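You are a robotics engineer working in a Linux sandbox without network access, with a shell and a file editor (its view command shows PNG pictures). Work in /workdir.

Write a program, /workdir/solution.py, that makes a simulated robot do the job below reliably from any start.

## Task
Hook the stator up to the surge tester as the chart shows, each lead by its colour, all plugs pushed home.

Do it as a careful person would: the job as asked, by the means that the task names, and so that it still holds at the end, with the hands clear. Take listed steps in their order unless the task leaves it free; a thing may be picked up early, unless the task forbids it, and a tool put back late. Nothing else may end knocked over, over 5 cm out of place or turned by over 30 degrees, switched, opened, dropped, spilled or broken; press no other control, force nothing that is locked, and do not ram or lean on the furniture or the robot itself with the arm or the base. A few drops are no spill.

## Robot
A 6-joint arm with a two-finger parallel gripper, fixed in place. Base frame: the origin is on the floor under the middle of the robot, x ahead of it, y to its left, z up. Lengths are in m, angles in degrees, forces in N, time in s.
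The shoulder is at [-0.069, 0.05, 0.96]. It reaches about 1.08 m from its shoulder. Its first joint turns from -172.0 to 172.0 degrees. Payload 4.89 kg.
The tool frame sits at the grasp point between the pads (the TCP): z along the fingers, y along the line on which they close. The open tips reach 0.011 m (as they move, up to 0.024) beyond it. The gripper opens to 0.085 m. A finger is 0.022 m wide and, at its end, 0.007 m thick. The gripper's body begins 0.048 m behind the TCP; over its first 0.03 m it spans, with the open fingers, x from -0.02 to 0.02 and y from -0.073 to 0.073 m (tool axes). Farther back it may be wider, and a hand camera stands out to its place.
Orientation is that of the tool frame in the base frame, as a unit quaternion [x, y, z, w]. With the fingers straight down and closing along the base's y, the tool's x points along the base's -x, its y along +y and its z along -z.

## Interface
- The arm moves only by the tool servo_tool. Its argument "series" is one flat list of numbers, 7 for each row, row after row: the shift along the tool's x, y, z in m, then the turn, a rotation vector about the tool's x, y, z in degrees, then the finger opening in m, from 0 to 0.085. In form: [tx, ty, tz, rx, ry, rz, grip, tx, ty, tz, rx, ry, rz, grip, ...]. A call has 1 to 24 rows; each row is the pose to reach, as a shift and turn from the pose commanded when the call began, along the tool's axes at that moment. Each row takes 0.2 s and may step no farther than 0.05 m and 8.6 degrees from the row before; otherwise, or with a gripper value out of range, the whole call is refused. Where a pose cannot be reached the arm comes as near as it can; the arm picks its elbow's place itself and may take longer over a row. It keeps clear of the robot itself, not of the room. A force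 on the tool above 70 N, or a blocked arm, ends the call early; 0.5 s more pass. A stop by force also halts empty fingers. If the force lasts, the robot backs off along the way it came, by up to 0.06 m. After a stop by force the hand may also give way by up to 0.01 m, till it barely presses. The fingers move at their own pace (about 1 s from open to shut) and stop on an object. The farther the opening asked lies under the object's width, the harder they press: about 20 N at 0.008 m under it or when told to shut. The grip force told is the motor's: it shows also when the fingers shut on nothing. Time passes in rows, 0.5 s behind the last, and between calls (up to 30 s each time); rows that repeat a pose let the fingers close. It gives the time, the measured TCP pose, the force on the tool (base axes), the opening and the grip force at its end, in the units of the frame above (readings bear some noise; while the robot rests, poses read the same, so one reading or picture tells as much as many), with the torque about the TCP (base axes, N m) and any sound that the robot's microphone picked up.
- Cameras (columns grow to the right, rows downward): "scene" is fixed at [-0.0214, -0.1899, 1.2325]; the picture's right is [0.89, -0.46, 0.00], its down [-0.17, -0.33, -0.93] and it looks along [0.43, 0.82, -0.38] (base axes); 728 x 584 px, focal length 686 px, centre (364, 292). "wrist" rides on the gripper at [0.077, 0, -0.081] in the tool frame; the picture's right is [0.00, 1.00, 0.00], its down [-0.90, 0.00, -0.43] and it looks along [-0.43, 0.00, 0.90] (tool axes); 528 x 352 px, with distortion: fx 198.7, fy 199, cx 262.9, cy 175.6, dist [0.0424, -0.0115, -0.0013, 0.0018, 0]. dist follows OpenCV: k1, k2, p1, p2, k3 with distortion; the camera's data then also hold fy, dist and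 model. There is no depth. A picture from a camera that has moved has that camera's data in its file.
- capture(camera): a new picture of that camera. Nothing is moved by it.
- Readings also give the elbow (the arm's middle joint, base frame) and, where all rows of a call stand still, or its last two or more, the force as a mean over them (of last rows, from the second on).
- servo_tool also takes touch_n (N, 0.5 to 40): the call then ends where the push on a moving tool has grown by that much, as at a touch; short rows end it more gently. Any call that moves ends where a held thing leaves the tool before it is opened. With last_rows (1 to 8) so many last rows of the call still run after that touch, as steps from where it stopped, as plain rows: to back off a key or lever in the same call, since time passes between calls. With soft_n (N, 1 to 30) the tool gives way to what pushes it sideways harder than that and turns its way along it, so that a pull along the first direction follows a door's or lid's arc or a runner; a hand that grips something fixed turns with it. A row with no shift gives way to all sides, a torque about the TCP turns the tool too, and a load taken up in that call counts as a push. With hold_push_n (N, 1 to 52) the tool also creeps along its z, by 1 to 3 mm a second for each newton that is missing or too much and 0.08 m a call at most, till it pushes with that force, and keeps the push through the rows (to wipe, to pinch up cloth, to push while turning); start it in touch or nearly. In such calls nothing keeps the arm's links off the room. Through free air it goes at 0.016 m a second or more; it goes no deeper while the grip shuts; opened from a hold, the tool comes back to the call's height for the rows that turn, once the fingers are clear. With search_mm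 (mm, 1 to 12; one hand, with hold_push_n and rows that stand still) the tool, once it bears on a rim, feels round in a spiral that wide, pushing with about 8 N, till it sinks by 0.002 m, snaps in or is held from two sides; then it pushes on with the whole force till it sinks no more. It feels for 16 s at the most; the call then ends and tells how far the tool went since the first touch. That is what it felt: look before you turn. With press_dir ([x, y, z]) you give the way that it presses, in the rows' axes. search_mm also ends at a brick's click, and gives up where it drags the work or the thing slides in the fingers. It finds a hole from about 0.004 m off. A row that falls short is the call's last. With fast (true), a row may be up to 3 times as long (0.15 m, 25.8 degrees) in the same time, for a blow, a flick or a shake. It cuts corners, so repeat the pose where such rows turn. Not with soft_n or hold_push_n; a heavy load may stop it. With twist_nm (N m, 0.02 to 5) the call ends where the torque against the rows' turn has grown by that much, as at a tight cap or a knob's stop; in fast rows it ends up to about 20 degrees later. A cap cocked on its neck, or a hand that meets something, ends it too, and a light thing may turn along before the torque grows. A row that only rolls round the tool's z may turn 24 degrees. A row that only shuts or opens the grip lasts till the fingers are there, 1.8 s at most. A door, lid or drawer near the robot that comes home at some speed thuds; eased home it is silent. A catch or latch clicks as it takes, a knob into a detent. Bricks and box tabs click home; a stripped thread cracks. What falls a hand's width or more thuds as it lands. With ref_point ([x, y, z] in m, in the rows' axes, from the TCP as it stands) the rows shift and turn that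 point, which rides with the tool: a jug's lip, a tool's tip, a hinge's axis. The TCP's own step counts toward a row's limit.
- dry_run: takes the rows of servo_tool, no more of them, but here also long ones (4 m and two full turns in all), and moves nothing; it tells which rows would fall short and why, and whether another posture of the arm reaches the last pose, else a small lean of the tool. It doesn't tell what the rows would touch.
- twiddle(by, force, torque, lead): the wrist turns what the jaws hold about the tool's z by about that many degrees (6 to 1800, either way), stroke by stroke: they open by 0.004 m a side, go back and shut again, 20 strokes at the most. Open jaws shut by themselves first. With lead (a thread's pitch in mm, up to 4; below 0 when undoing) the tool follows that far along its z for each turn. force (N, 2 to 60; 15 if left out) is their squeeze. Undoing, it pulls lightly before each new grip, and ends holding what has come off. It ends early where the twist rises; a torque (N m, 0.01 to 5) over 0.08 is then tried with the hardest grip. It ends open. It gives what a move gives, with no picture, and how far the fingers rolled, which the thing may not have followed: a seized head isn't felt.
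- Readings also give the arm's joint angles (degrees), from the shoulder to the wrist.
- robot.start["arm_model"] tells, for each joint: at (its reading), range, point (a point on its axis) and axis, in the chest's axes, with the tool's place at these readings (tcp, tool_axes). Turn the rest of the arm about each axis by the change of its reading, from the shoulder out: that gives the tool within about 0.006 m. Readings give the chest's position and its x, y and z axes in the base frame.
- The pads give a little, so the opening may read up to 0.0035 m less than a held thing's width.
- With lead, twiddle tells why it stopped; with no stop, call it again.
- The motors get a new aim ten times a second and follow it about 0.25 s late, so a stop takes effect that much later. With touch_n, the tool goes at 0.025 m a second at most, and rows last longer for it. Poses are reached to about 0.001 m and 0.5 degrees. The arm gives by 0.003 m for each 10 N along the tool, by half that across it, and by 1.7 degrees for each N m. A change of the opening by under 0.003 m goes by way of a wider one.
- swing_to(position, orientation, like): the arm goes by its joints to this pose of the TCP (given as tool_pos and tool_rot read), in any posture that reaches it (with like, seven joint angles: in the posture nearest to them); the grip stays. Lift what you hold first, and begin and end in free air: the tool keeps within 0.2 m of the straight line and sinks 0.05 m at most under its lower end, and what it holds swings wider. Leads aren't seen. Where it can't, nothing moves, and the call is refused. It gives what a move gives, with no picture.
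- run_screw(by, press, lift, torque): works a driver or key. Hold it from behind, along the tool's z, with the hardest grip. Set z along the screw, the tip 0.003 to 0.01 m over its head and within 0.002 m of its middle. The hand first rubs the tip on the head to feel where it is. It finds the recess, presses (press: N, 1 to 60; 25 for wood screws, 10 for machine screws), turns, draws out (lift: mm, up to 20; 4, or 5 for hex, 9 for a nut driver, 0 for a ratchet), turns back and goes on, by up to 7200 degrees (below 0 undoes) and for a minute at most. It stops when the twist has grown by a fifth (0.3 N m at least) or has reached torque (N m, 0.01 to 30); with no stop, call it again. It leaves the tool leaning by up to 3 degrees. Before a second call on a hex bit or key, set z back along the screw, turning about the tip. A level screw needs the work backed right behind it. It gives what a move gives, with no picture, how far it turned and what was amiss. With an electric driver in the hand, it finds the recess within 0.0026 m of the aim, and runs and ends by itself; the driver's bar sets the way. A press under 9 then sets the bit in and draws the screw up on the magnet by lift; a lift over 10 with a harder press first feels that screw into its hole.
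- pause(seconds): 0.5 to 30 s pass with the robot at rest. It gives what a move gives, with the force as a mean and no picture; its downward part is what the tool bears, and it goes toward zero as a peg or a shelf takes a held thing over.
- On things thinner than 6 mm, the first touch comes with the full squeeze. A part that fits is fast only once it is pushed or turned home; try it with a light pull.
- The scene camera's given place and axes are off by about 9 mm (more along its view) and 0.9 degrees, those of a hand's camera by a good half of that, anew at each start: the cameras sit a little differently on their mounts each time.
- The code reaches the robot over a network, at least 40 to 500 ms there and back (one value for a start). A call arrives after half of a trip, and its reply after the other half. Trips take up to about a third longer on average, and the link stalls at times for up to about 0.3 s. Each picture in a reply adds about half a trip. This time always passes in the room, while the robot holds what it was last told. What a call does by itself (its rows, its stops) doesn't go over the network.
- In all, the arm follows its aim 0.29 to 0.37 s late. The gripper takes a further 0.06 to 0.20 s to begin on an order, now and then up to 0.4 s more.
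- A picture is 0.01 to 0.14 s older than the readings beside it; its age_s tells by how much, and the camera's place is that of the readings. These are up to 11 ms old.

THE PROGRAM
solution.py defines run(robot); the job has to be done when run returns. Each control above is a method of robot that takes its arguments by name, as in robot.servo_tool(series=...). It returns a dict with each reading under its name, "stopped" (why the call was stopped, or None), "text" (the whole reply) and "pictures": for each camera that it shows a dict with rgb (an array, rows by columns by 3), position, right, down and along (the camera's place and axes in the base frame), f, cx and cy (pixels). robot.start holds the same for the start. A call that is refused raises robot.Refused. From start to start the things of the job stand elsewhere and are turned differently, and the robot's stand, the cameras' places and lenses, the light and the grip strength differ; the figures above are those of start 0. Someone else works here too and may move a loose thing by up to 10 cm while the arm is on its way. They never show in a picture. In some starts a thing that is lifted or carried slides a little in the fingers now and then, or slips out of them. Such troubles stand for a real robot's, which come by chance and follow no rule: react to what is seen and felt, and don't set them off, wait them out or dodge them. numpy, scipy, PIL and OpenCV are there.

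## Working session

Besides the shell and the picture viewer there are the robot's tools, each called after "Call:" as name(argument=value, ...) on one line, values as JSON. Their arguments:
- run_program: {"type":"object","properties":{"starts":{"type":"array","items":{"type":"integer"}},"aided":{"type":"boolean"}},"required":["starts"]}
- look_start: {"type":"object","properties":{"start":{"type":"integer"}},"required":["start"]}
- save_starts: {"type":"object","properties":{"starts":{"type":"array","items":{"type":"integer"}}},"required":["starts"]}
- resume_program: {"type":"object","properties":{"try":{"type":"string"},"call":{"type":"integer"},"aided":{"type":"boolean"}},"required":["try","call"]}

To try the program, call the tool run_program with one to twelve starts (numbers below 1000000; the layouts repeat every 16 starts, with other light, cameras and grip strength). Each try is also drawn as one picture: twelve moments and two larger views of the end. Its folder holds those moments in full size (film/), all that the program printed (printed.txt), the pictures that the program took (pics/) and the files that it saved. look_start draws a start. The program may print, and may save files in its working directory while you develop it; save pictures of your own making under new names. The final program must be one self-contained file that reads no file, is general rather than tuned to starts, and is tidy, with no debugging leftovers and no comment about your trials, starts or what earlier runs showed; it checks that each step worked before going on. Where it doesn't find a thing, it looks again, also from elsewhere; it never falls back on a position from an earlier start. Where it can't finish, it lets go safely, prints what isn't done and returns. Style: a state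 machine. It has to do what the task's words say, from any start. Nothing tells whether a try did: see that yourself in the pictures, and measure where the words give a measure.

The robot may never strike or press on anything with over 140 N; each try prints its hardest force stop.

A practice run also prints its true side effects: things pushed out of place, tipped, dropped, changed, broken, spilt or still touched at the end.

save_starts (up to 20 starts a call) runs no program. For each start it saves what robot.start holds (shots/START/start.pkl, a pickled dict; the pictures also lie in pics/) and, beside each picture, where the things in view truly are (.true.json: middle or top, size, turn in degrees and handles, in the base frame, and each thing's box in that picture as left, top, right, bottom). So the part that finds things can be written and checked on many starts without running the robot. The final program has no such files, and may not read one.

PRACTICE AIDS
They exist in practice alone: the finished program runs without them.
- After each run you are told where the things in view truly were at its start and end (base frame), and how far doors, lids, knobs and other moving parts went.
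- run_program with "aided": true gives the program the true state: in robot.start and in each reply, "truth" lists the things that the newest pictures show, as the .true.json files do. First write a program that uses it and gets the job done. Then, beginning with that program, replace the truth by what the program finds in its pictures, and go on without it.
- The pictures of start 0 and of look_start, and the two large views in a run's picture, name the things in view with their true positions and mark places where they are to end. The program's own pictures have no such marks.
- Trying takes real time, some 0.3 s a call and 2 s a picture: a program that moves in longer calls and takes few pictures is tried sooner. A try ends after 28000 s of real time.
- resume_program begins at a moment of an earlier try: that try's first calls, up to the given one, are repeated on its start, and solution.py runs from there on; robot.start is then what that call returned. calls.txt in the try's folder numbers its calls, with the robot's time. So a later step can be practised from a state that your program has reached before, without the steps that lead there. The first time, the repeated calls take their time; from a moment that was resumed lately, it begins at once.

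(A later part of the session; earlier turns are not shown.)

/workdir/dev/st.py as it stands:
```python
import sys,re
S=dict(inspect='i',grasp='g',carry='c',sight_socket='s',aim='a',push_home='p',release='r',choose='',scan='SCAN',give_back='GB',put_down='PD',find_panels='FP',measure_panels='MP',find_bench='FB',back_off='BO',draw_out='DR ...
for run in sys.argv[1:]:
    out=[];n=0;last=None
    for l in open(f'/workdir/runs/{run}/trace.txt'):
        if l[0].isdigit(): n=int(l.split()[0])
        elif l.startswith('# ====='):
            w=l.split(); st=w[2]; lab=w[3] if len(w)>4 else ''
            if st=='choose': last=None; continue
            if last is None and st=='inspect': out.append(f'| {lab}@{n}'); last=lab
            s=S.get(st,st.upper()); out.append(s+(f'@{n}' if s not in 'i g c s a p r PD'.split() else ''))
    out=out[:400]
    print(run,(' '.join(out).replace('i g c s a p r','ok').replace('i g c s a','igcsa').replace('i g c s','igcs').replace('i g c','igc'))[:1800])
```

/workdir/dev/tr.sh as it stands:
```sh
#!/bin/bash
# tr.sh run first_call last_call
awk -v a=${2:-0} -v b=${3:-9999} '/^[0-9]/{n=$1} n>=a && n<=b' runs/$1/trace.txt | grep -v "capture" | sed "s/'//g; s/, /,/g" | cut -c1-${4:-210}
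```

```bash
cd /workdir && cat src/p6_job.py | head -420
```

```text
# ---------------------------------------------------------------- the job

# The chart's wiring as colour: (tester's socket, stator's socket), and the sockets' labels from left to right.
CHART = {"red": ("A", "U"), "yellow": ("B", "V"), "blue": ("C", "W"),
         "black": ("SENSE", "TH"), "green": ("EARTH", "FRAME")}
LABELS = (("A", "B", "C", "SENSE", "EARTH"), ("W", "FRAME", "U", "TH", "V"))
WIDE_OPEN, LIGHT_GRIP = 0.085, 0.009
CARRY_Z, SIGHT_Z, CLEAR_Z = BENCH_Z + 0.062, BENCH_Z + 0.125, BENCH_Z + 0.26
PUSH_FORCE, PUSH_STIFFNESS = 16.0, 3000.0
MOST_GAP, NEAR_EDGE = 0.0022, 0.045
SIDESTEPS = ((0.0, 0.0), (-0.05, 0.1), (0.05, -0.1), (-0.1, -0.05), (0.03, 0.15))
MOST_STEPS, MOST_ROUNDS, MOST_PEELS, MOST_TROUBLES = 900, 6, 12, 6


class Socket:
    """A socket, and the colour of the plug that belongs in it."""

    def __init__(self, panel, index, label, colour):
        self.panel, self.index, self.label, self.colour = panel, index, label, colour
        self.goes, self.times_put_off, self.times_reseated = Counter(), 0, 0

    @property
    def place(self):
        return self.panel.socket(self.index)

    @property
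    def yaw(self):
        return self.panel.yaw

    def plug(self, out=0.0):
        """The plug as it sits here, `out` short of home."""
        return Plug(self.colour, self.place - (BODY_HALF + out) * heading(self.yaw), self.yaw)


class Job:
    """A state machine: each state is a method that returns the next state; `finish` is the last."""

    def __init__(self, robot):
        self.robot, self.arm = robot, Arm(robot)
        self.panels = [Panel("tester", shades=(1.0, 0.6, 0.17), most_pull=25.0, depth=0.17, height=0.125),
                       Panel("stator", shades=(0.35, 1.0, 0.2), most_pull=45.0, depth=0.19, height=0.075,
                             tower=(0.012, 0.19, 0.09, 0.185))]
        self.sockets = [Socket(panel, labels.index(ends[side]), ends[side], colour)
                        for colour, ends in CHART.items()
                        for side, (panel, labels) in enumerate(zip(self.panels, LABELS))]
        self.seated, self.put_off = [], []  # sockets that have their plugs, and those left for later
        self.proud = {}  # socket: how far its plug stands out
        self.loose, self.snagged = {}, set()  # colour: plugs on the bench; colours whose lead was felt to hang
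        self.plan = Planner(self.arm, self.panels, self.seated)
        self.area = self.first_view = self.overview = self.close_up = None
        self.plug = self.socket = self.pinch = self.hold = None  # the work in hand
        self.roll, self.rounds = 0.0, 0
        self.astray = self.checked = self.among_leads = False
        self.tried_spots, self.goes = [], Counter()

    def run(self):
        state = self.find_bench
        for _ in range(MOST_STEPS):
            if state == self.finish:
                break
            try:
                state = state()
            except (self.robot.Refused, ValueError, IndexError, cv2.error) as trouble:
                print(f"Step {state.__name__} failed: {trouble}")
                self.goes["trouble"] += 1
                state = self.start_over if self.goes["trouble"] <= MOST_TROUBLES else self.finish
        self.finish()

    # ------------------------------------------------------------ steps that states share

    def may_retry(self, what, limit):
        """Count one more go at something for the chosen socket; tells whether it is within the limit."""
        self.socket.goes[what] += 1
        return self.socket.goes[what] <= limit

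    def take_up_again(self, sockets):
        """Give these sockets a fresh set of goes."""
        for socket in sockets:
            socket.goes.clear()
        self.put_off = [socket for socket in self.put_off if socket not in sockets]

    def sidestep(self, what, yaw):
        """A shift of the viewpoint that differs each time that something is looked for."""
        ahead, aside = SIDESTEPS[self.goes[what] % len(SIDESTEPS)]
        self.goes[what] += 1
        return ahead * heading(yaw) + aside * left_of(yaw)

    def glide(self, goal):
        """Move the empty hand straight to a goal. Once it has been among the leads it goes by feel, for a cable may
        hang on a finger."""
        if not self.among_leads:
            return self.arm.follow([goal])
        for _ in range(6):
            arrived = self.arm.follow([goal], touch_n=4)
            if not self.arm.reply["stopped"]:
                return arrived
            self.shed()
        return False

    def shed(self):
        """Give way to what pulls at the empty hand and open it, so that a cable round a finger drops off."""
        arm, grip = self.arm, self.arm.grip
        arm.nudge(np.zeros(3), rest=3)
        if np.linalg.norm(arm.force) < 1.0:
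            return
        slack = arm.pose.shifted(0.03 * arm.force / np.linalg.norm(arm.force)).raised_to(BENCH_Z + 0.05)
        if self.plan.way_is_clear([arm.pose, slack], grip, 0.005) and self.plan.room(slack, grip) > 0.005:
            arm.follow([slack], 0.01, touch_n=8)
        arm.set_grip(next((wide for wide in (WIDE_OPEN, 0.06, 0.04) if self.plan.room(arm.pose, wide) > 0.005), grip))
        arm.set_grip(grip)

    def travel(self, goal, opening):
        """Take the empty hand to a goal over everything on the bench, feeling its way on the last stretch down."""
        arm = self.arm
        if all(panel.pose is not None for panel in self.panels):
            rise, over, _ = self.plan.way_over(arm.pose, goal, max(opening, arm.opening))
        else:
            rise, over = arm.pose.raised_to(CLEAR_Z), goal.raised_to(CLEAR_Z)
        if rise.place[2] > arm.pose.place[2] + 0.005 and not self.glide(rise) and arm.reply["stopped"]:
            return False
        arm.grip = opening
        if not self.glide(over) and (arm.reply["stopped"] or not arm.swing(over)):
            return False
        return over.place[2] < goal.place[2] + 0.001 or arm.follow([goal], touch_n=8)

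    def look_at(self, target, poses, opening=WIDE_OPEN):
        """A view from the first of these poses that has room and is in reach.

        If none will do, they are swung about the target toward the robot and drawn back from it.
        """
        axis = left_of(np.arctan2(target[1], target[0]))
        changes = sorted(((swing, back) for swing in range(0, 41, 8) for back in np.arange(0, 0.17, 0.02)),
                         key=lambda change: change[0] / 8 + change[1] / 0.03)
        for (swing, back), pose in product(changes, poses):
            rotation, sight = turn(-rad(swing) * axis), pose.carry(CAMERA_MOUNT) - target
            offset = pose.place - target + back * sight / np.linalg.norm(sight)
            pose = Pose.from_axes(target + rotation @ offset, rotation @ pose.axes)
            if self.plan.room(pose, opening) > 0.02 and self.arm.reaches(pose):
                self.travel(pose, opening)
                break
        return self.arm.look()

    def look_from(self, camera, yaw, tilt, roll=0.0):
        """A view of the bench from this camera place, or from as near it as room and reach allow."""
        pose = Pose.with_camera_at(camera, yaw, tilt, roll)
        sight = pose.axes @ CAMERA_SIGHT
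        return self.look_at(camera + sight * (BENCH_Z + SOCKET_HEIGHT - camera[2]) / sight[2], [pose])

    def leads_in(self, view, hand_margin=2):
        return LeadView(view, self.panels, hand_margin)

    def map_of(self, views, middle, half_size):
        bench = BenchMap([self.leads_in(view) for view in views], middle, half_size)
        bench.cut_off(self.plan.edge_distance(bench.grid) < 0)
        return bench

    def open_sockets(self, colour):
        return [socket for socket in self.sockets if socket.colour == colour and socket not in self.seated]

    def anchor(self, colour):
        """Where the lead's other plug is seated, if it is."""
        return next((socket.place for socket in self.seated if socket.colour == colour), None)

    def loose_plugs(self, bench, colour):
        """The plugs of a colour on a map, leaving out the seated ones."""
        def is_seated(plug):
            return any(np.linalg.norm(np.cross(ray / np.linalg.norm(ray), socket.plug().place - plug.place)) < 0.018
                       for socket in self.seated if socket.colour == colour
                       for ray in (seen.view.place - plug.place for seen in bench.views))

        return [plug for plug in bench.plugs(colour) if not is_seated(plug)]

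    def find_again(self, bench):
        """Update the chosen plug from a new map; returns how far it was from where it was thought to be, or None."""
        old = self.plug
        found = [plug for plug in self.loose_plugs(bench, old.colour) if np.linalg.norm(plug.place - old.place) < 0.15]
        if not found:
            return None
        self.close_up = bench
        self.replace_plug(min(found[:2], key=lambda plug: np.linalg.norm(plug.place - old.place)))
        return np.linalg.norm(self.plug.along(0.03) - old.along(0.03)) + np.linalg.norm(self.plug.place - old.place)

    def replace_plug(self, plug):
        known = self.loose[plug.colour]
        known[known.index(self.plug)] = plug
        self.plug = plug

    def map_around_plug(self):
        """Map the chosen plug with a good stretch of its cable; tells whether either of them is still there."""
        middle, yaw = at_height(self.plug.along(-0.05), BENCH_Z), self.plan.yaw
        view = self.look_from(middle - 0.04 * heading(yaw) + 0.24 * UP, yaw, rad(-10))
        bench = self.map_of([view], middle, 0.3)
        if self.find_again(bench) is None:
            cable = bench.cable(self.plug, LEAD_LENGTH - 0.02)
            if len(cable) < 20:
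                return False
            self.plug.cable, self.close_up = cable, bench
        return True

    def touch_down(self, pinch):
        """Bring the finger tips down and just off again; returns how far above the bench they met something."""
        arm, self.among_leads = self.arm, True
        arm.grip = pinch.opening
        if arm.settle(pinch.pose.shifted(0.022 * UP), touch_n=4) and arm.nudge(-0.017 * UP, 0.005, touch_n=3):
            arm.nudge(-0.009 * UP, 0.0012, touch_n=2)
        height = arm.pose.place[2] - pinch.pose.place[2]
        arm.nudge((max(arm.force[2], 0.0) / 3300 + 0.0007) * UP)
        return height

    def grip_lightly(self, height):
        """Take a light hold of a plug, above any cables that lie against it; returns the finger tips' height."""
        arm, on_bench = self.arm, height < 0.002
        if not (on_bench and self.pinch.crowding > 1.0 and self.may_retry("lift out", 3)):
            arm.set_grip(LIGHT_GRIP)
            if not (on_bench and arm.opening > 0.014 and self.may_retry("grip higher", 1)):
                return height
            self.let_go(self.pinch.opening)
        arm.nudge(np.clip(0.004 - height, 0.0, 0.004) * UP)
        arm.set_grip(LIGHT_GRIP)
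        return 0.004

    def pinch_cable(self, pinch):
        """Come down around a cable and shut the fingers; tells whether they have it."""
        if not self.travel(pinch.pose.shifted(0.05 * UP), pinch.opening) or self.touch_down(pinch) > 0.0045:
            return False
        self.arm.set_grip(0.0)
        return 0.002 < self.arm.opening < 0.0095

    def haul(self, goal, most):
        """Pull a pinched cable to a place, swinging round where it is taut; tells whether the hand got there."""
        arm, taut, stalls = self.arm, False, 0
        for _ in range(60):
            way, pull = at_height(goal - arm.pose.place, 0.0), at_height(arm.force, 0.0)
            distance, tension = np.linalg.norm(way), np.linalg.norm(pull)
            if distance < 0.012:
                return True
            if arm.opening < 0.0015 or stalls > 5:
                break
            if not taut:
                taut = not arm.nudge(way, 0.01, touch_n=8)
                continue
            step = way / distance * 0.008
            if tension > 4:
                outward = -pull / tension
                step -= outward * max(step @ outward - (most - tension) / PUSH_STIFFNESS, 0.0)
            if self.plan.room(arm.pose.shifted(step), 0.003) < 0.002:
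                break
            stalls = stalls + 1 if np.linalg.norm(step) < 0.0015 else 0
            arm.nudge(step, 0.004)
            taut = np.linalg.norm(arm.force) > 3
        return False

    def draw(self, hook):
        """Set the shut fingers down behind a cable and draw them back."""
        arm, ahead = self.arm, heading(hook.pose.yaw)
        if self.travel(hook.pose.shifted(0.05 * UP), 0.0) and self.touch_down(hook) < 0.003:
            arm.nudge(-hook.stroke * ahead, 0.005, touch_n=6)
            arm.nudge(0.004 * ahead + 0.003 * UP)
        else:
            self.tried_spots.append(hook.pose.place)
        self.withdraw()

    def shift_cable(self, pinch, end):
        """Pinch a cable and lay it down where the hand's pose is `end`; tells whether it got there."""
        arm, arrived = self.arm, False
        self.tried_spots.append(pinch.pose.place)
        if self.pinch_cable(pinch):
            arrived = arm.follow([pinch.pose.shifted(0.016 * UP), end.shifted(0.016 * UP)], 0.01, touch_n=5)
            self.lower_to(pinch.pose.place[2] + 0.001)
        self.let_go(pinch.opening)
        self.withdraw()
        return arrived

    def still_held(self):
        """Whether the fingers are as far apart as a plug's body is wide."""
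        return 0.0105 < self.arm.opening < 0.0145

    def lower_to(self, z):
        self.arm.nudge(min(z - self.arm.pose.place[2], 0.0) * UP, 0.003, touch_n=2.5)

    def let_go(self, opening=RELEASE):
        self.arm.set_grip(opening)
        self.hold = None

    def withdraw(self):
        self.glide(self.arm.pose.raised_to(BENCH_Z + 0.1))

    def free_hand(self):
        """Lay down what the hand holds and raise it clear."""
        if self.arm.grip <= LIGHT_GRIP:
            self.lower_to(BENCH_Z + 0.03)
            self.let_go()
        self.glide(self.arm.pose.raised_to(CLEAR_Z))

    def before_socket(self, z, tilt=None):
        """The hand's pose that has the held plug well before its socket at this height."""
        return self.hold.pose_for(at_height(self.socket.plug(STAND_OFF).place, z), self.socket.yaw, tilt=tilt)

    def short_of_home(self):
        """How far the held plug has yet to go into its socket."""
        return (self.socket.plug().place - self.hold.plug(self.arm.pose).place) @ heading(self.socket.yaw)

    # ------------------------------------------------------------ finding things

    def find_bench(self):
        """Find the leads in the first pictures, or else by looking round from where the hand is."""
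        arm = self.arm
        views = [] if self.area else [View(picture) for picture in self.robot.start["pictures"].values()]
        self.area = find_work_area(views) if views else None
        for _ in range(6):
            if self.area:
                return self.find_panels
            pose = Pose(arm.pose.raised_to(CLEAR_Z).place, arm.pose.yaw + rad(60), rad(15))
            if arm.reaches(pose) and self.travel(pose, WIDE_OPEN):
                views.append(arm.look())
            self.area = find_work_area(views + [View(self.robot.capture(camera="scene")["pictures"]["scene"])])
        return self.find_panels if self.area else self.finish

    def find_panels(self):
        """Find both faces from above the leads."""
        middle, yaw = self.area
        if self.goes["panels"] >= 2 * len(SIDESTEPS):
            return self.finish
        camera = middle - 0.11 * heading(yaw) + 0.3 * UP + self.sidestep("panels", yaw)
        self.travel(Pose.with_camera_at(camera, yaw, rad(22)), WIDE_OPEN)
        self.first_view = self.arm.look()
        if all([panel.search(self.first_view, middle + 0.15 * heading(yaw), yaw)
                or (panel.labels and panel.is_in_place(self.first_view)) for panel in self.panels]):
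            self.astray, self.goes["panels"] = False, 0
            return self.scan if all(panel.labels for panel in self.panels) else self.measure_panels
        return self.find_panels if self.goes["panels"] % len(SIDESTEPS) else self.find_bench

    def measure_panels(self):
        """See each face from three sides, to fix the faces and the hand camera's mount together."""
        seen = [panel.sight(self.first_view, 0.008) for panel in self.panels]
        mount, miss = self.arm.mount, np.inf
        for panel in self.panels:
            for swing, tilt, roll, distance in ((-30, 15, -10, 0.24), (0, 30, 0, 0.22), (30, 15, 10, 0.24)):
                yaw, tilt, roll = panel.yaw + rad(swing), rad(tilt), rad(roll)
                sight = hand_axes(yaw, tilt, roll) @ CAMERA_SIGHT
                view = self.look_from(panel.pose[:3] - distance * sight, yaw, tilt, roll)
                for other, sightings in zip(self.panels, seen):
                    sightings += other.sight(view, 0.012)
                self.arm.mount, miss = calibrate(self.panels, seen, self.arm.mount)
        if miss > 0.4 or any(len(own) < 10 or len({sighting[1] for sighting in own}) < 5 for own in seen):
            self.arm.mount = mount
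            self.goes["measure"] += 1
            return self.find_panels if self.goes["measure"] < len(SIDESTEPS) else self.finish
        for panel, sightings in zip(self.panels, seen):
            panel.learn_labels(sightings)
        return self.scan

    def scan(self):
        """Map the bench before the boxes and find the loose plugs."""
        front, yaw = self.plan.front, self.plan.yaw
        middle = front - 0.17 * heading(yaw) + 0.31 * UP + 0.6 * self.sidestep("plugs", yaw)
        cameras = sorted((middle + side * left_of(yaw) for side in (-0.24, 0.24)),
                         key=lambda camera: np.linalg.norm(camera - self.arm.pose.place))
        views = [self.look_from(camera, yaw, rad(-8)) for camera in (cameras[0], middle, cameras[1])]
        self.overview = bench = self.map_of(views, front - 0.1 * heading(yaw), 0.52)
        if self.plan.edge is None:
            self.plan.edge = bench.front_edge(front, yaw)
            bench.cut_off(self.plan.edge_distance(bench.grid) < 0)
        self.loose = {colour: self.loose_plugs(bench, colour)[:len(self.open_sockets(colour))] for colour in COLOURS}
        clutter = bench.clutter([plug for plugs in self.loose.values() for plug in plugs])
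        clutter = clutter[np.abs((clutter - front) @ left_of(yaw)) > PANEL_WIDTH + 0.02]
        self.plan.clutter = KDTree(clutter[:, :2]) if len(clutter) else None
        if self.pinned() and self.goes["peel"] < MOST_PEELS:
            return self.free_lead
        for socket in self.seated if self.rounds else ():
            for other in self.open_sockets(socket.colour):
                self.socket, missing = socket, not self.loose[socket.colour]
                if (missing or other.times_put_off > 2) and self.may_retry("fetch", 3 if missing else 1):
                    return self.fetch
        return self.choose

    def pinned(self):
        """The (plug, panel) whose cable runs under that box: the lead least far under first, by its deeper end."""
        found = [(end, panel) for plugs in self.loose.values() for plug, panel in product(plugs, self.panels)
                 if (self.plan.is_raised(panel) or plug.colour in self.snagged) and (end := self.free_end(plug, panel))]
        depths = {plug: panel.local(plug.cable[-1])[0] + 0.1 * panel.local(plug.place)[0] for plug, panel in found}

        def order(entry):
            deepest = max(depth for plug, depth in depths.items() if plug.colour == entry[0].colour)
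            doubtful = bool(self.snagged) and entry[0].colour not in self.snagged
            return self.goes[self.end_of(*entry)] // 3, doubtful, deepest, -depths[entry[0]]

        return sorted(found, key=order)

    def free_end(self, plug, panel):
        """The plug with its cable as far as the foot of a box; None if the cable does not run there."""
        distances, anchor = panel.distance(plug.cable), self.anchor(plug.colour)
        end = Plug(plug.colour, plug.place, plug.yaw)
        if len(distances) < 85 and distances[-1] < 0.02:
            end.cable = plug.cable
        elif distances[:85].min() < 0.009:
            end.cable = plug.cable[:np.argmax(distances < 0.009) + 2]
        else:
            return None
        is_own_plug = anchor is not None and len(end.cable) > 60 and np.linalg.norm(end.cable[-1] - anchor) < 0.08
        return None if is_own_plug else end

    @staticmethod
    def end_of(plug, panel):
        """A name for one end of a pinned lead."""
        return f"{plug.colour} {'left' if panel.local(plug.place)[1] > 0 else 'right'}"

    def socket_for(self, plug):
        """The left plug of a lead goes to the left socket, the right one to the right."""
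        across = left_of(self.plan.yaw)
        sockets = sorted(self.open_sockets(plug.colour), key=lambda socket: socket.place @ across)
        pair = sorted(self.loose[plug.colour], key=lambda other: other.place @ across)
        if len(pair) == len(sockets):
            return sockets[pair.index(plug)]
        return min(sockets, key=lambda socket: np.linalg.norm(socket.place - plug.place))

    def choose(self):
        """Take next the plug that lies nearest the boxes, unless a plug at the bench's edge might be swung off."""
```

```bash
cd /workdir && cat src/p6_job.py | sed -n 420,830p
```

```text
        """Take next the plug that lies nearest the boxes, unless a plug at the bench's edge might be swung off."""
        def order(plug):
            before = (self.plan.front - plug.place) @ heading(self.plan.yaw)
            at_risk = self.anchor(plug.colour) is not None and self.plan.edge_distance(plug.place) < NEAR_EDGE
            return (min(self.plan.box_distance(plug.place), 0.1) + 0.2 * self.plan.box_distance(plug.along(-0.1))
                    + 0.5 * before - at_risk)

        if self.proud:
            return self.reseat
        plugs = [plug for plugs in self.loose.values() for plug in plugs if self.socket_for(plug) not in self.put_off]
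        if not plugs:
            return self.check
        self.snagged.clear()
        self.plug = min(plugs, key=order)
        outer = min((plug for plug in plugs if plug.colour == self.plug.colour),
                    key=lambda plug: self.plan.edge_distance(plug.place))
        if self.plan.edge_distance(outer.place) < NEAR_EDGE:
            self.plug = outer
        self.socket = self.socket_for(self.plug)
        return self.inspect

    def postpone(self):
        """Leave the chosen socket till other plugs are out of the way."""
        self.put_off.append(self.socket)
        self.socket.times_put_off += 1
        return self.choose

    def inspect(self):
        """Look at the chosen plug from close above and a little aside, and decide how to get it."""
        plug = self.plug
        if self.arm.opening < self.arm.grip - 0.01:
            return self.free_fingers
        if not self.may_retry("inspect", 16):
            return self.postpone
        above = at_height(plug.along(-0.05), BENCH_Z + 0.17)
        cameras = sorted((above + side * left_of(plug.yaw) for side in (-0.06, 0.06)),
                         key=lambda camera: camera @ heading(self.plan.yaw))
        view = self.look_at(plug.place, [Pose.with_camera_at(camera, plug.yaw, rad(-4)) for camera in cameras], 0.03)
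        moved = self.find_again(self.map_of([view], plug.along(-0.02), 0.2))
        if moved is None:
            if not self.may_retry("find", 4):
                return self.postpone
            return self.inspect if self.socket.goes["find"] % 2 and self.map_around_plug() else self.find_panels
        if moved > 0.06:
            return self.inspect
        plug, bench = self.plug, self.close_up
        self.pinch = self.plan.grasp(plug, bench)
        if self.pinch is None:
            return self.draw_out if self.plan.box_distance(plug.place) < 0.1 else self.tow
        over_it = bench.read(bench.others(plug.colour), laid(patch(range(-10, 12), (0,)), plug.place, plug.yaw))
        return self.tow if over_it.max() > 0.7 and self.may_retry("uncover", 2) else self.grasp

    # ------------------------------------------------------------ getting hold of a plug

    def free_lead(self):
        """Choose an end of a pinned lead to peel; where the hand has no room at it, draw it into the open first."""
        self.goes["peel"] += 1
        for plug, panel in self.pinned():
            self.goes[self.end_of(plug, panel)] += 1
            self.plug, self.pinch = plug, self.plan.peel(plug, panel, self.overview, self.tried_spots)
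            if self.pinch:
                return self.peel
            hook = self.plan.hook(plug, self.overview, self.tried_spots, pinned=True)
            if hook:
                self.draw(hook)
                return self.scan
        return self.choose

    def peel(self):
        """Peel a lead out from under a box that stands on it."""
        arm, pinch = self.arm, self.pinch
        self.tried_spots.append(pinch.pose.place)
        if self.pinch_cable(pinch):
            start, clear, end = pinch.way
            arm.nudge((start.place[2] - arm.pose.place[2]) * UP, 0.005, touch_n=8)
            if self.haul(clear.place, pinch.most_pull):
                self.haul(end.place, pinch.most_pull)
            if self.plan.way_is_clear([arm.pose, clear], 0.003, 0.008):
                arm.follow([clear], 0.02, touch_n=6)
            self.lower_to(pinch.pose.place[2] + 0.002)
        self.let_go(pinch.opening)
        self.withdraw()
        self.snagged.discard(self.plug.colour)
        return self.find_panels

    def draw_out(self):
        """Hook a cable that lies too near the boxes and draw it into the open."""
        if not self.map_around_plug():
            return self.scan
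        hook = self.plan.hook(self.plug, self.close_up, self.tried_spots)
        if hook is None or not self.may_retry("draw", 6):
            return self.postpone
        self.draw(hook)
        return self.inspect

    def tow(self):
        """Take a hemmed-in plug by its cable to a free spot."""
        if not self.map_around_plug():
            return self.scan
        plug = self.plug
        pinch = self.plan.cable_pinch(plug, self.close_up, self.tried_spots)
        spot = self.plan.free_spot(plug, self.close_up, self.anchor(plug.colour), towed=True)
        end = pinch and spot and pinch.pose.shifted(at_height(spot.place - plug.place, 0.0))
        if not end or not self.plan.way_is_clear([pinch.pose, end], pinch.opening, 0.005):
            return self.draw_out if self.may_retry("make room", 2 + 2 * self.socket.times_put_off) else self.postpone
        if not self.may_retry("tow", 4):
            return self.postpone
        if self.shift_cable(pinch, end):
            self.replace_plug(spot)
        return self.inspect

    def fetch(self):
        """Follow the cable from a seated plug and pull in its other end, which is hidden or hangs over the edge."""
        socket, inward = self.socket, heading(self.plan.yaw)
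        middle = at_height(socket.place, BENCH_Z) - 0.17 * inward
        view = self.look_from(middle + 0.3 * UP + 0.5 * self.sidestep("fetch", self.plan.yaw), self.plan.yaw, rad(-8))
        bench = self.map_of([view], middle, 0.4)
        seated = Plug(socket.colour, view.on_level(view.project(socket.plug().place), REST_Z)[0], socket.yaw)
        cable = bench.cable(seated, LEAD_LENGTH)[::-1]
        if len(cable) > 30:
            end = Plug(socket.colour, cable[0], 0.0)
            end.cable = cable[:-20]
            pinch = self.plan.cable_pinch(end, bench, self.tried_spots)
            goal = pinch and self.plan.pull_in(pinch, cable[0])
            if goal:
                self.shift_cable(pinch, goal)
        return self.scan

    def grasp(self):
        """Look once more from the grasp's own direction and take the plug; held too high, it is only laid free."""
        arm = self.arm
        if not self.may_retry("grasp", 6):
            return self.postpone
        if not self.travel(self.pinch.pose.shifted(0.05 * UP), self.pinch.opening):
            return self.find_panels
        views = self.close_up.views + [self.leads_in(arm.look())]
        plug, agreement = fit_lying_plug(views, self.plug)
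        self.pinch = self.plan.grasp(plug, self.close_up, 0.002)
        if agreement < 0.5 or self.pinch is None:
            return self.inspect
        if plug.place[2] < REST_Z + 0.0015:
            plug = Plug(plug.colour, at_height(plug.place, REST_Z), plug.yaw)
        height = self.touch_down(self.pinch)
        if height < 0.007:
            height = self.grip_lightly(height)
        if not self.still_held():
            hindered = arm.opening > 2 * BODY_RADIUS or (height > 0.005 and self.pinch.crowding > 1.0)
            self.let_go(self.pinch.opening)
            self.withdraw()
            return self.tow if hindered else self.inspect
        self.hold = Hold(Plug(plug.colour, plug.place, arm.pose.yaw, plug.pitch), arm.pose)
        self.hold.place[1] = 0.0
        shallowness = height - (plug.place[2] - REST_Z)
        if shallowness > 0.0035 or (shallowness > 0.0015 and self.may_retry("deepen", 2)):
            return self.put_down
        arm.set_grip(0.0)
        return self.slide_out if any(seen.shows_lead_over_pin(plug) for seen in views) else self.carry

    def slide_out(self):
        """Draw the plug back along the bench, so that its pin does not lift a cable that crosses it."""
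        arm = self.arm
        goal = arm.pose.shifted(0.004 * UP - 0.025 * heading(arm.pose.yaw))
        if self.plan.room_above(goal, 2 * BODY_RADIUS) > 0.004 and arm.reaches(goal):
            arm.follow([goal], 0.005, touch_n=4)
        return self.carry

    def give_back(self):
        """Map what lies under the hand, so that the plug can be put down there."""
        self.close_up = self.map_of([self.arm.look()], self.arm.pose.place, 0.2)
        return self.put_down

    def put_down(self):
        """Lay the held plug on a free spot, to take it afresh."""
        arm = self.arm
        plug = self.hold.plug(arm.pose)
        spot = self.plan.free_spot(plug, self.close_up, self.anchor(plug.colour)) or plug
        lifted = arm.pose.shifted(max(REST_Z + 0.02 - plug.place[2], 0.0) * UP)
        goal = Pose(lifted.place + at_height(spot.place - plug.place, 0.0), spot.yaw, rad(20))
        arm.follow([lifted] + (self.plan.way_round(lifted, goal, self.hold) or []), 0.02, touch_n=4)
        self.lower_to(arm.pose.place[2] + REST_Z - self.hold.plug(arm.pose).place[2])
        plug = self.hold.plug(arm.pose)
        self.replace_plug(Plug(plug.colour, at_height(plug.place, REST_Z), plug.yaw))
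        self.let_go()
        self.withdraw()
        return self.find_panels if self.astray or self.plug.colour in self.snagged else self.inspect

    def lost(self):
        """The plug has left the fingers. They may still have its cable, and it may have stayed in its socket."""
        if self.arm.opening > 0.002 and self.plan.room_above(self.arm.pose.shifted(-0.05 * UP), RELEASE) > 0.005:
            self.lower_to(BENCH_Z + 0.04)
        self.let_go()
        self.withdraw()
        self.review(self.socket.panel)
        return self.scan

    def free_fingers(self):
        """The fingers have not opened as told: work them in free air, and stop if they stay stuck."""
        self.free_hand()
        for opening in (0.0, WIDE_OPEN) * 3:
            self.arm.set_grip(opening)
        if self.arm.opening > WIDE_OPEN - 0.01:
            return self.scan
        print("The fingers are stuck.")
        return self.finish

    def start_over(self):
        """After a step that could not be carried out: free the hand and look at everything afresh."""
        self.free_hand()
        return self.find_panels if self.area else self.find_bench

    # ------------------------------------------------------------ plugging in

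    def carry(self):
        """Lift the plug and bring it high before its socket."""
        arm = self.arm
        lifted = arm.pose.shifted(max(CARRY_Z - self.hold.plug(arm.pose).place[2], 0.0) * UP)
        way = self.plan.way_round(lifted, self.before_socket(SIGHT_Z, rad(31)), self.hold)
        arrived = way is not None and arm.follow([lifted] + way, 0.02, touch_n=4)
        if not self.still_held():
            return self.lost
        if not arrived:
            self.snagged.add(self.plug.colour)
        return self.sight_socket if arrived else self.give_back

    def sight_socket(self):
        """See past the fingers that the box is still in its place, and follow it if it is not."""
        panel = self.socket.panel
        if panel.is_in_place(view := self.arm.look()):
            return self.aim
        if self.may_retry("follow", 3) and panel.search(view, self.plan.front, self.plan.yaw):
            return self.carry
        self.astray = True
        return self.give_back

    def aim(self):
        """Measure the plug in the hand with the bench behind it, then set the pin before the hole."""
        arm, socket = self.arm, self.socket
        arm.follow([self.before_socket(CARRY_Z, rad(3))], 0.02, touch_n=4)
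        if not self.still_held():
            return self.lost
        hold, agreement = self.hold.refit(self.leads_in(arm.look(), 0))
        if agreement < 0.5:
            return self.give_back
        thought, seen = self.hold.plug(arm.pose), hold.plug(arm.pose)
        if max(np.linalg.norm(seen.along(end) - thought.along(end)) for end in (-0.013, 0.026)) > 0.0028:
            self.hold = hold
        self.hold.place[1] = hold.place[1]
        self.roll = self.plan.roll_at(socket, self.hold)
        if self.roll is None:
            return self.give_back
        near, before = (self.hold.pose_for(socket.plug(PIN_LENGTH + out).place, socket.yaw, self.roll)
                        for out in (0.008, 0.004))
        way = [self.hold.pose_for(at_height(socket.plug(0.06).place, CARRY_Z), socket.yaw, self.roll),
               near.shifted((CARRY_Z - socket.place[2]) * UP), near]
        return self.push_home if arm.follow(way, 0.02, touch_n=4) and arm.settle(before, touch_n=4) else self.back_off

    def back_off(self):
        """Take the plug back from a socket that it has not gone into."""
        arm, socket = self.arm, self.socket
        out = arm.pose.shifted(-0.022 * heading(socket.yaw))
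        arm.follow([out, out.shifted(0.02 * UP - 0.03 * heading(socket.yaw))], 0.01, touch_n=14)
        if not self.still_held():
            return self.lost
        socket.goes["miss"] += 1
        return self.carry if socket.goes["miss"] % 2 else self.give_back

    def press(self):
        """Push the held plug on until it bottoms, easing off any side load; tells whether it snapped in on the way.

        The force stays under what would shift the box. A weak grip may slide along the plug before it is reached.
        """
        arm, ahead = self.arm, heading(self.socket.yaw)
        limit = -0.008
        for _ in range(10):
            if arm.heard("snap"):
                limit = max(limit, self.short_of_home() - 0.004)
            if -arm.force @ ahead > PUSH_FORCE - 1.5 or self.short_of_home() < limit or not self.still_held():
                break
            arm.nudge((PUSH_FORCE * ahead + arm.force) / PUSH_STIFFNESS, 0.0015, rest=2)
        arm.nudge(min(arm.force @ ahead + 2, 0) / PUSH_STIFFNESS * ahead, 0.003, rest=2)
        return arm.heard("snap") and self.short_of_home() < PIN_LENGTH - 0.004

    def push_home(self):
        """Feel the pin into the hole and push until the plug snaps in; one that jams there is taken afresh."""
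        arm, ahead = self.arm, heading(self.socket.yaw)
        arm.sounds.clear()
        arm.nudge((self.short_of_home() - 0.005) * ahead, 0.002, touch_n=3)
        if self.short_of_home() > PIN_LENGTH - 0.004:
            arm.nudge(np.zeros(3), rest=4, hold_push_n=9, search_mm=5, press_dir=(ahead @ arm.pose.axes).tolist())
        if not self.still_held() or self.short_of_home() > PIN_LENGTH - 0.0025:
            return self.back_off
        if not self.press():
            if arm.nudge(-0.005 * ahead, 0.0015, touch_n=8):
                return self.back_off
            self.proud[self.socket] = max(self.short_of_home(), 0.0)
        self.seated.append(self.socket)
        self.checked = False
        self.loose[self.plug.colour].remove(self.plug)
        self.take_up_again([socket for socket in self.put_off if socket.times_put_off < 3])
        return self.release

    def reseat(self):
        """Take hold of a plug that stands proud of its socket and push it on, unless that has been tried in vain."""
        arm = self.arm
        socket, gap = self.proud.popitem()
        self.socket = socket
        lying = Plug(socket.colour, (0.0, 0.0, REST_Z), 0.0)
        hold = Hold(lying, tips_on_bench(lying.along(-0.0015), 0.0, rad(20)))
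        self.seated.remove(socket)
        self.roll = self.plan.roll_at(socket, hold)
        self.seated.append(socket)
        if self.roll is None:
            return self.choose
        pose = hold.pose_for(socket.plug(gap).place, socket.yaw, self.roll)
        way_in = self.way_out(pose)[::-1]
        if not self.travel(way_in[0], RELEASE):
            return self.choose
        if arm.follow(way_in[1:], 0.02, touch_n=4) and arm.settle(pose, touch_n=3):
            arm.set_grip(0.0)
            self.hold = hold
            arm.sounds.clear()
            if self.still_held():
                socket.times_reseated += 1
                if gap > MOST_GAP and socket.times_reseated > 1:
                    return self.unplug
                self.press()
            elif arm.opening < BODY_RADIUS:
                self.seated.remove(socket)
        return self.release

    def unplug(self):
        """Something keeps the held plug from going home: draw it out, to lay it down and take it afresh."""
        arm, socket, ahead = self.arm, self.socket, heading(self.socket.yaw)
        if not arm.nudge(-0.018 * ahead, 0.002, touch_n=PUSH_FORCE):
            self.press()
            return self.release
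        self.seated.remove(socket)
        socket.times_reseated = 0
        out = arm.pose.shifted(-0.03 * ahead)
        arm.follow([out, out.shifted(0.02 * UP - 0.02 * ahead)], 0.01, touch_n=4)
        if not self.still_held():
            return self.lost
        self.plug = self.hold.plug(arm.pose)
        self.loose[socket.colour].append(self.plug)
        return self.give_back

    def way_out(self, pose):
        """The poses by which the open hand leaves a seated plug."""
        ahead = heading(self.socket.yaw)
        up = turn(ahead * self.roll) @ UP
        return [pose.shifted(0.025 * up - 0.004 * ahead), pose.shifted(0.06 * up - 0.03 * ahead)]

    def release(self):
        """Let go of a seated plug and leave it upward."""
        self.let_go()
        for pose in self.way_out(self.arm.pose):
            self.glide(pose)
        return self.choose

    # ------------------------------------------------------------ the end

    def check(self):
        """Look at every socket, at first with the least doubt counting; go on while anything is left to do."""
        self.rounds += 1
        self.take_up_again(self.sockets)
        doubt = len(self.seated) == len(self.sockets) and not self.checked and self.rounds < MOST_ROUNDS
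        for panel in self.panels:
            self.review(panel, doubt)
        self.checked = True
        if self.rounds >= MOST_ROUNDS or (len(self.seated) == len(self.sockets) and not self.proud):
            return self.finish
        return self.scan if len(self.seated) < len(self.sockets) else self.reseat

    def review(self, panel, doubt=False):
        """Look at a panel's sockets, from elsewhere if need be, and see which have their plugs."""
        for _ in SIDESTEPS:
            camera = at_height(panel.pose[:3], BENCH_Z + 0.2) - 0.14 * heading(panel.yaw)
            view = self.look_from(camera + 0.3 * self.sidestep(panel.name, panel.yaw), panel.yaw, rad(8))
            if panel.is_in_place(view) or panel.search(view, self.plan.front, self.plan.yaw):
                rings = [right for _, right, rise, _ in panel.sight(view, 0.003) if not rise]
                seen = self.leads_in(view)
                for socket in self.sockets:
                    if socket.panel is panel:
                        self.judge(socket, any(np.isclose(rings, (socket.index - 2) * SOCKET_PITCH)), seen, doubt)
                return

    def judge(self, socket, ring_shows, seen, doubt):
        """Put the record of a socket right where a view tells otherwise. A doubtful plug is to be tried by hand."""
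        gap, agreement = fit_seated_plug(seen, socket.plug())
        if socket in self.seated and ring_shows and agreement < 0.45:
            self.seated.remove(socket)
        elif socket not in self.seated and not ring_shows and agreement > 0.75:
            self.seated.append(socket)
            self.proud[socket] = max(gap, 0.0)
        elif socket in self.seated and agreement < 0.45 and doubt:
            self.proud[socket] = 0.0
        elif socket in self.seated and agreement >= 0.45 and gap > (0.0009 if doubt else MOST_GAP):
            self.proud[socket] = gap

    def finish(self):
        """Leave the hand empty and clear, and tell what is not done."""
        self.free_hand()
        missing = [f"{socket.colour} plug in {socket.label}" for socket in self.sockets
                   if socket not in self.seated or socket in self.proud]
        print("Not done: " + ", ".join(missing) if missing else "All ten plugs are home.")


def run(robot):
    Job(robot).run()
```

```bash
cd /workdir && python3 dev/st.py 043_start237 043_start224 | cut -c1-2500
```

```text
043_start237 FB@0 FP@0 MP@3 SCAN@17 | V@23 i DRAW@26 i DRAW@43 i g SLIDE_OUT@71 c s a p BO@79 LOST@80 SCAN@86 RESEAT@93 r | B@106 i g TOW@119 i g PD ok | SENSE@185 ok | TH@213 ok | FRAME@242 ok | EARTH@274 ok | W@304 ok | C@338 ok | A@372 ok | U@403 i ok CHECK@443 RESEAT@451 r CHECK@464 FINISH@472
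043_start224 FB@0 FP@0 MP@3 SCAN@18 | TH@24 ok | SENSE@55 i DRAW@59 i g SLIDE_OUT@85 c s a p r | EARTH@104 ok | B@138 ok | V@172 i g SLIDE_OUT@185 c s a p r | FRAME@204 i g PD igc GB@236 PD FP@241 SCAN@244 | FRAME@250 ok | U@281 ok | A@314 ok | W@348 ok RESEAT@379 r | C@393 ok CHECK@425 RESEAT@431 r CHECK@442 FINISH@450
```

```bash
cd /workdir && dev/tr.sh 043_start237 62 106 260
```

```text
62 t124.0 r3 {touch_n: 8} p[0.4384,0.3827,0.8163] F[-0.2,-0.3,0.8] w0.0297 g0.1 
# grasp -> pinch P[0.4405,0.3846,0.7668] y263 t20 w20 cr2.97
64 t126.2 r2 {touch_n: 4} p[0.4405,0.3827,0.789] F[0.4,0.3,0.4] w0.02 g0.1 
65 t127.2 r1 {touch_n: 4} p[0.4399,0.3833,0.7878] F[-0.4,0.2,-0.2] w0.02 g0.1 
66 t128.2 r1 {touch_n: 4} p[0.4404,0.3845,0.7889] F[0.2,-0.1,0.2] w0.02 g0.1 
67 t129.8 r4 {touch_n: 3} p[0.4405,0.3847,0.7721] F[0.9,-0.2,0.0] w0.02 g0.1 
68 t131.3 r8 {touch_n: 2} p[0.4405,0.3845,0.7696] F[-0.7,-0.8,1.7] w0.02 g0.0 {stopped: stopped in row 5: the force on the tool changed by as much a}
69 t132.3 r1  p[0.4405,0.3847,0.7705] F[0.0,-0.6,-1.1] w0.02 g0.0 
# touch_down -> 0.003
70 t133.9 r3  p[0.4406,0.3848,0.7707] F[-0.0,0.2,0.0] w0.0126 g10.4 
# grip_lightly -> 0.003
71 t135.5 r3  p[0.4406,0.3848,0.7708] F[-0.0,0.2,0.3] w0.0126 g22.2 
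# ===== slide_out V yellow cpu8
# ===== carry V yellow cpu8
# way_round -> [P[0.3917,0.3459,0.8848] y1 t31]
72 t141.9 r17 {touch_n: 4} p[0.3912,0.3453,0.8855] F[0.1,0.5,0.4] w0.0126 g22.0 
# ===== sight_socket V yellow cpu8
# is_in_place -> True
# ===== aim V yellow cpu8
74 t145.3 r4 {touch_n: 4} p[0.4016,0.344,0.8261] F[0.9,0.7,0.0] w0.0126 g21.9 
# refit -> [hold[-2.9,0.0,24.8] y-0.0 t17.5,hold[-2.0,-1.3,26.6] y-4.8 t20.5,1.0]
# roll_at -> 0.0
76 t149.6 r7 {touch_n: 4} p[0.4592,0.3461,0.803] F[-0.6,0.6,-0.3] w0.0126 g21.6 
77 t150.6 r1 {touch_n: 4} p[0.4634,0.346,0.804] F[0.5,1.3,0.3] w0.0126 g22.2 
# ===== push_home V yellow cpu8
78 t152.0 r6 {touch_n: 3} p[0.4669,0.3458,0.8039] F[0.6,-2.2,0.8] w0.0126 g22.2 {stopped: stopped in row 4: the force on the tool changed by as much a}
79 t161.0 r5 {hold_push_n: 9,search_mm: 5,press_dir: [-0.94,-0.08,0.34]} p[0.4809,0.3469,0.8103] F[-5.8,-1.8,0.8] w0.0 g8.5 {stopped: stopped in row 5: the held thing left the tool; the commande,the tool went since the first touch: [0.0082,0.0011,0.0063]}
# ===== back_off V yellow cpu8
80 t164.2 r7 {touch_n: 14} p[0.4285,0.3462,0.8298] F[0.2,-0.5,-0.1] w0.0 g8.5 
# ===== lost V yellow cpu8
81 t166.0 r3  p[0.4285,0.3463,0.8299] F[-0.0,-0.1,0.0] w0.022 g0.0 
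82 t167.2 r1 {touch_n: 4} p[0.4279,0.3456,0.8401] F[-0.7,-0.5,0.7] w0.022 g0.0 
83 t170.4 r2 {touch_n: 4} p[0.4279,0.3464,0.8992] F[-0.8,-0.9,-0.6] w0.022 g0.1 
84 t174.5 r3 {touch_n: 4} p[0.4513,0.4257,0.8996] F[-0.1,0.0,0.7] w0.0852 g0.0 
85 t176.5 r1 {touch_n: 8} p[0.4519,0.4252,0.8706] F[0.7,-0.1,-0.4] w0.0852 g0.1 
# is_in_place -> True
# fit_seated_plug -> [red,0.0,0.0]
# judge -> [U,True]
# fit_seated_plug -> [yellow,0.0031,0.9153]
# judge -> [V,False]
# fit_seated_plug -> [blue,0.0,0.0]
# judge -> [W,False]
# fit_seated_plug -> [black,0.0097,0.1613]
# judge -> [TH,True]
# fit_seated_plug -> [green,0.0,0.0]
# judge -> [FRAME,True]
# ===== scan V yellow cpu8
87 t178.7 r1 {touch_n: 4} p[0.4521,0.4246,0.8997] F[-0.7,-0.6,-0.3] w0.0852 g0.0 
88 t184.4 r4 {touch_n: 4} p[0.378,0.3477,0.9584] F[-0.6,-0.5,0.1] w0.0852 g0.0 
90 t195.0 r6 {touch_n: 4} p[0.3456,0.5849,0.9583] F[0.2,-0.5,0.4] w0.0852 g0.1 
92 t205.5 r6 {touch_n: 4} p[0.3094,0.8229,0.9586] F[-0.3,-0.9,0.0] w0.0852 g0.0 
# loose_plugs -> [red@[0.3327,0.2289,0.7465] y272.7 p-0.0 c90,red@[0.3001,0.7395,0.7465] y93.4 p0.0 c90]
# loose_plugs -> [yellow@[0.4111,0.7778,0.7465] y80.9 p-0.0 c90,yellow@[0.4896,0.348,0.7465] y355.1 p0.0 c90]
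# loose_plugs -> [green@[0.4163,0.3009,0.7465] y278.8 p0.0 c90,green@[0.3376,0.8076,0.7465] y99.2 p0.0 c90]
# loose_plugs -> [blue@[0.2582,0.4166,0.7465] y264.8 p0.0 c90,blue@[0.3025,0.9268,0.7465] y84.7 p-0.0 c90]
# loose_plugs -> [black@[0.4495,0.2649,0.7465] y281.3 p-0.0 c82,black@[0.3958,0.7569,0.7465] y92.6 p-0.0 c90]
# clutter -> 1063
# ===== choose V yellow cpu12
# ===== reseat V yellow cpu12
# roll_at -> 0.0
94 t229.9 r13 {touch_n: 4} p[0.4504,0.3442,0.9021] F[-0.8,0.3,0.5] w0.0216 g0.0 
95 t232.4 r2 {touch_n: 8} p[0.4486,0.346,0.8602] F[0.8,0.5,-0.3] w0.0216 g0.0 
96 t235.0 r3 {touch_n: 4} p[0.4745,0.3459,0.8246] F[0.0,-0.2,-0.2] w0.0216 g0.0 
97 t236.8 r2 {touch_n: 3} p[0.4775,0.345,0.8006] F[-0.3,0.0,-0.1] w0.0216 g0.1 
98 t237.8 r1 {touch_n: 3} p[0.4788,0.3458,0.7995] F[-0.5,0.0,0.3] w0.0216 g0.1 
99 t240.0 r3  p[0.4787,0.3459,0.7995] F[-0.1,0.3,-0.0] w0.0129 g21.7 
100 t242.0 r6  p[0.4812,0.3462,0.8] F[-7.6,-2.2,1.7] w0.0129 g21.8 {heard: snap}
101 t243.6 r4  p[0.4826,0.3462,0.7999] F[-12.3,-0.8,2.6] w0.0129 g21.6 
102 t245.2 r4  p[0.4827,0.3463,0.8001] F[-14.9,-0.6,0.8] w0.0129 g21.9 
103 t246.8 r4  p[0.4825,0.3462,0.7999] F[-2.9,1.5,-1.8] w0.0129 g21.6 
# press -> [True,hold[-2.3,0.0,22.4] y0.0 t20.0,hold[-1.5,-0.3,22.1] y-0.1 t19.8]
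# ===== release V yellow cpu12
104 t248.4 r3  p[0.4839,0.3457,0.8008] F[-0.2,0.5,-0.2] w0.0218 g0.1 
105 t250.2 r1 {touch_n: 4} p[0.4794,0.3456,0.826] F[0.1,0.6,0.6] w0.0218 g0.1 
106 t252.7 r2 {touch_n: 4} p[0.4537,0.3463,0.8609] F[-0.2,0.0,-0.1] w0.0218 g0.1 
# ===== choose V yellow cpu12
# ===== inspect B yellow cpu12
```

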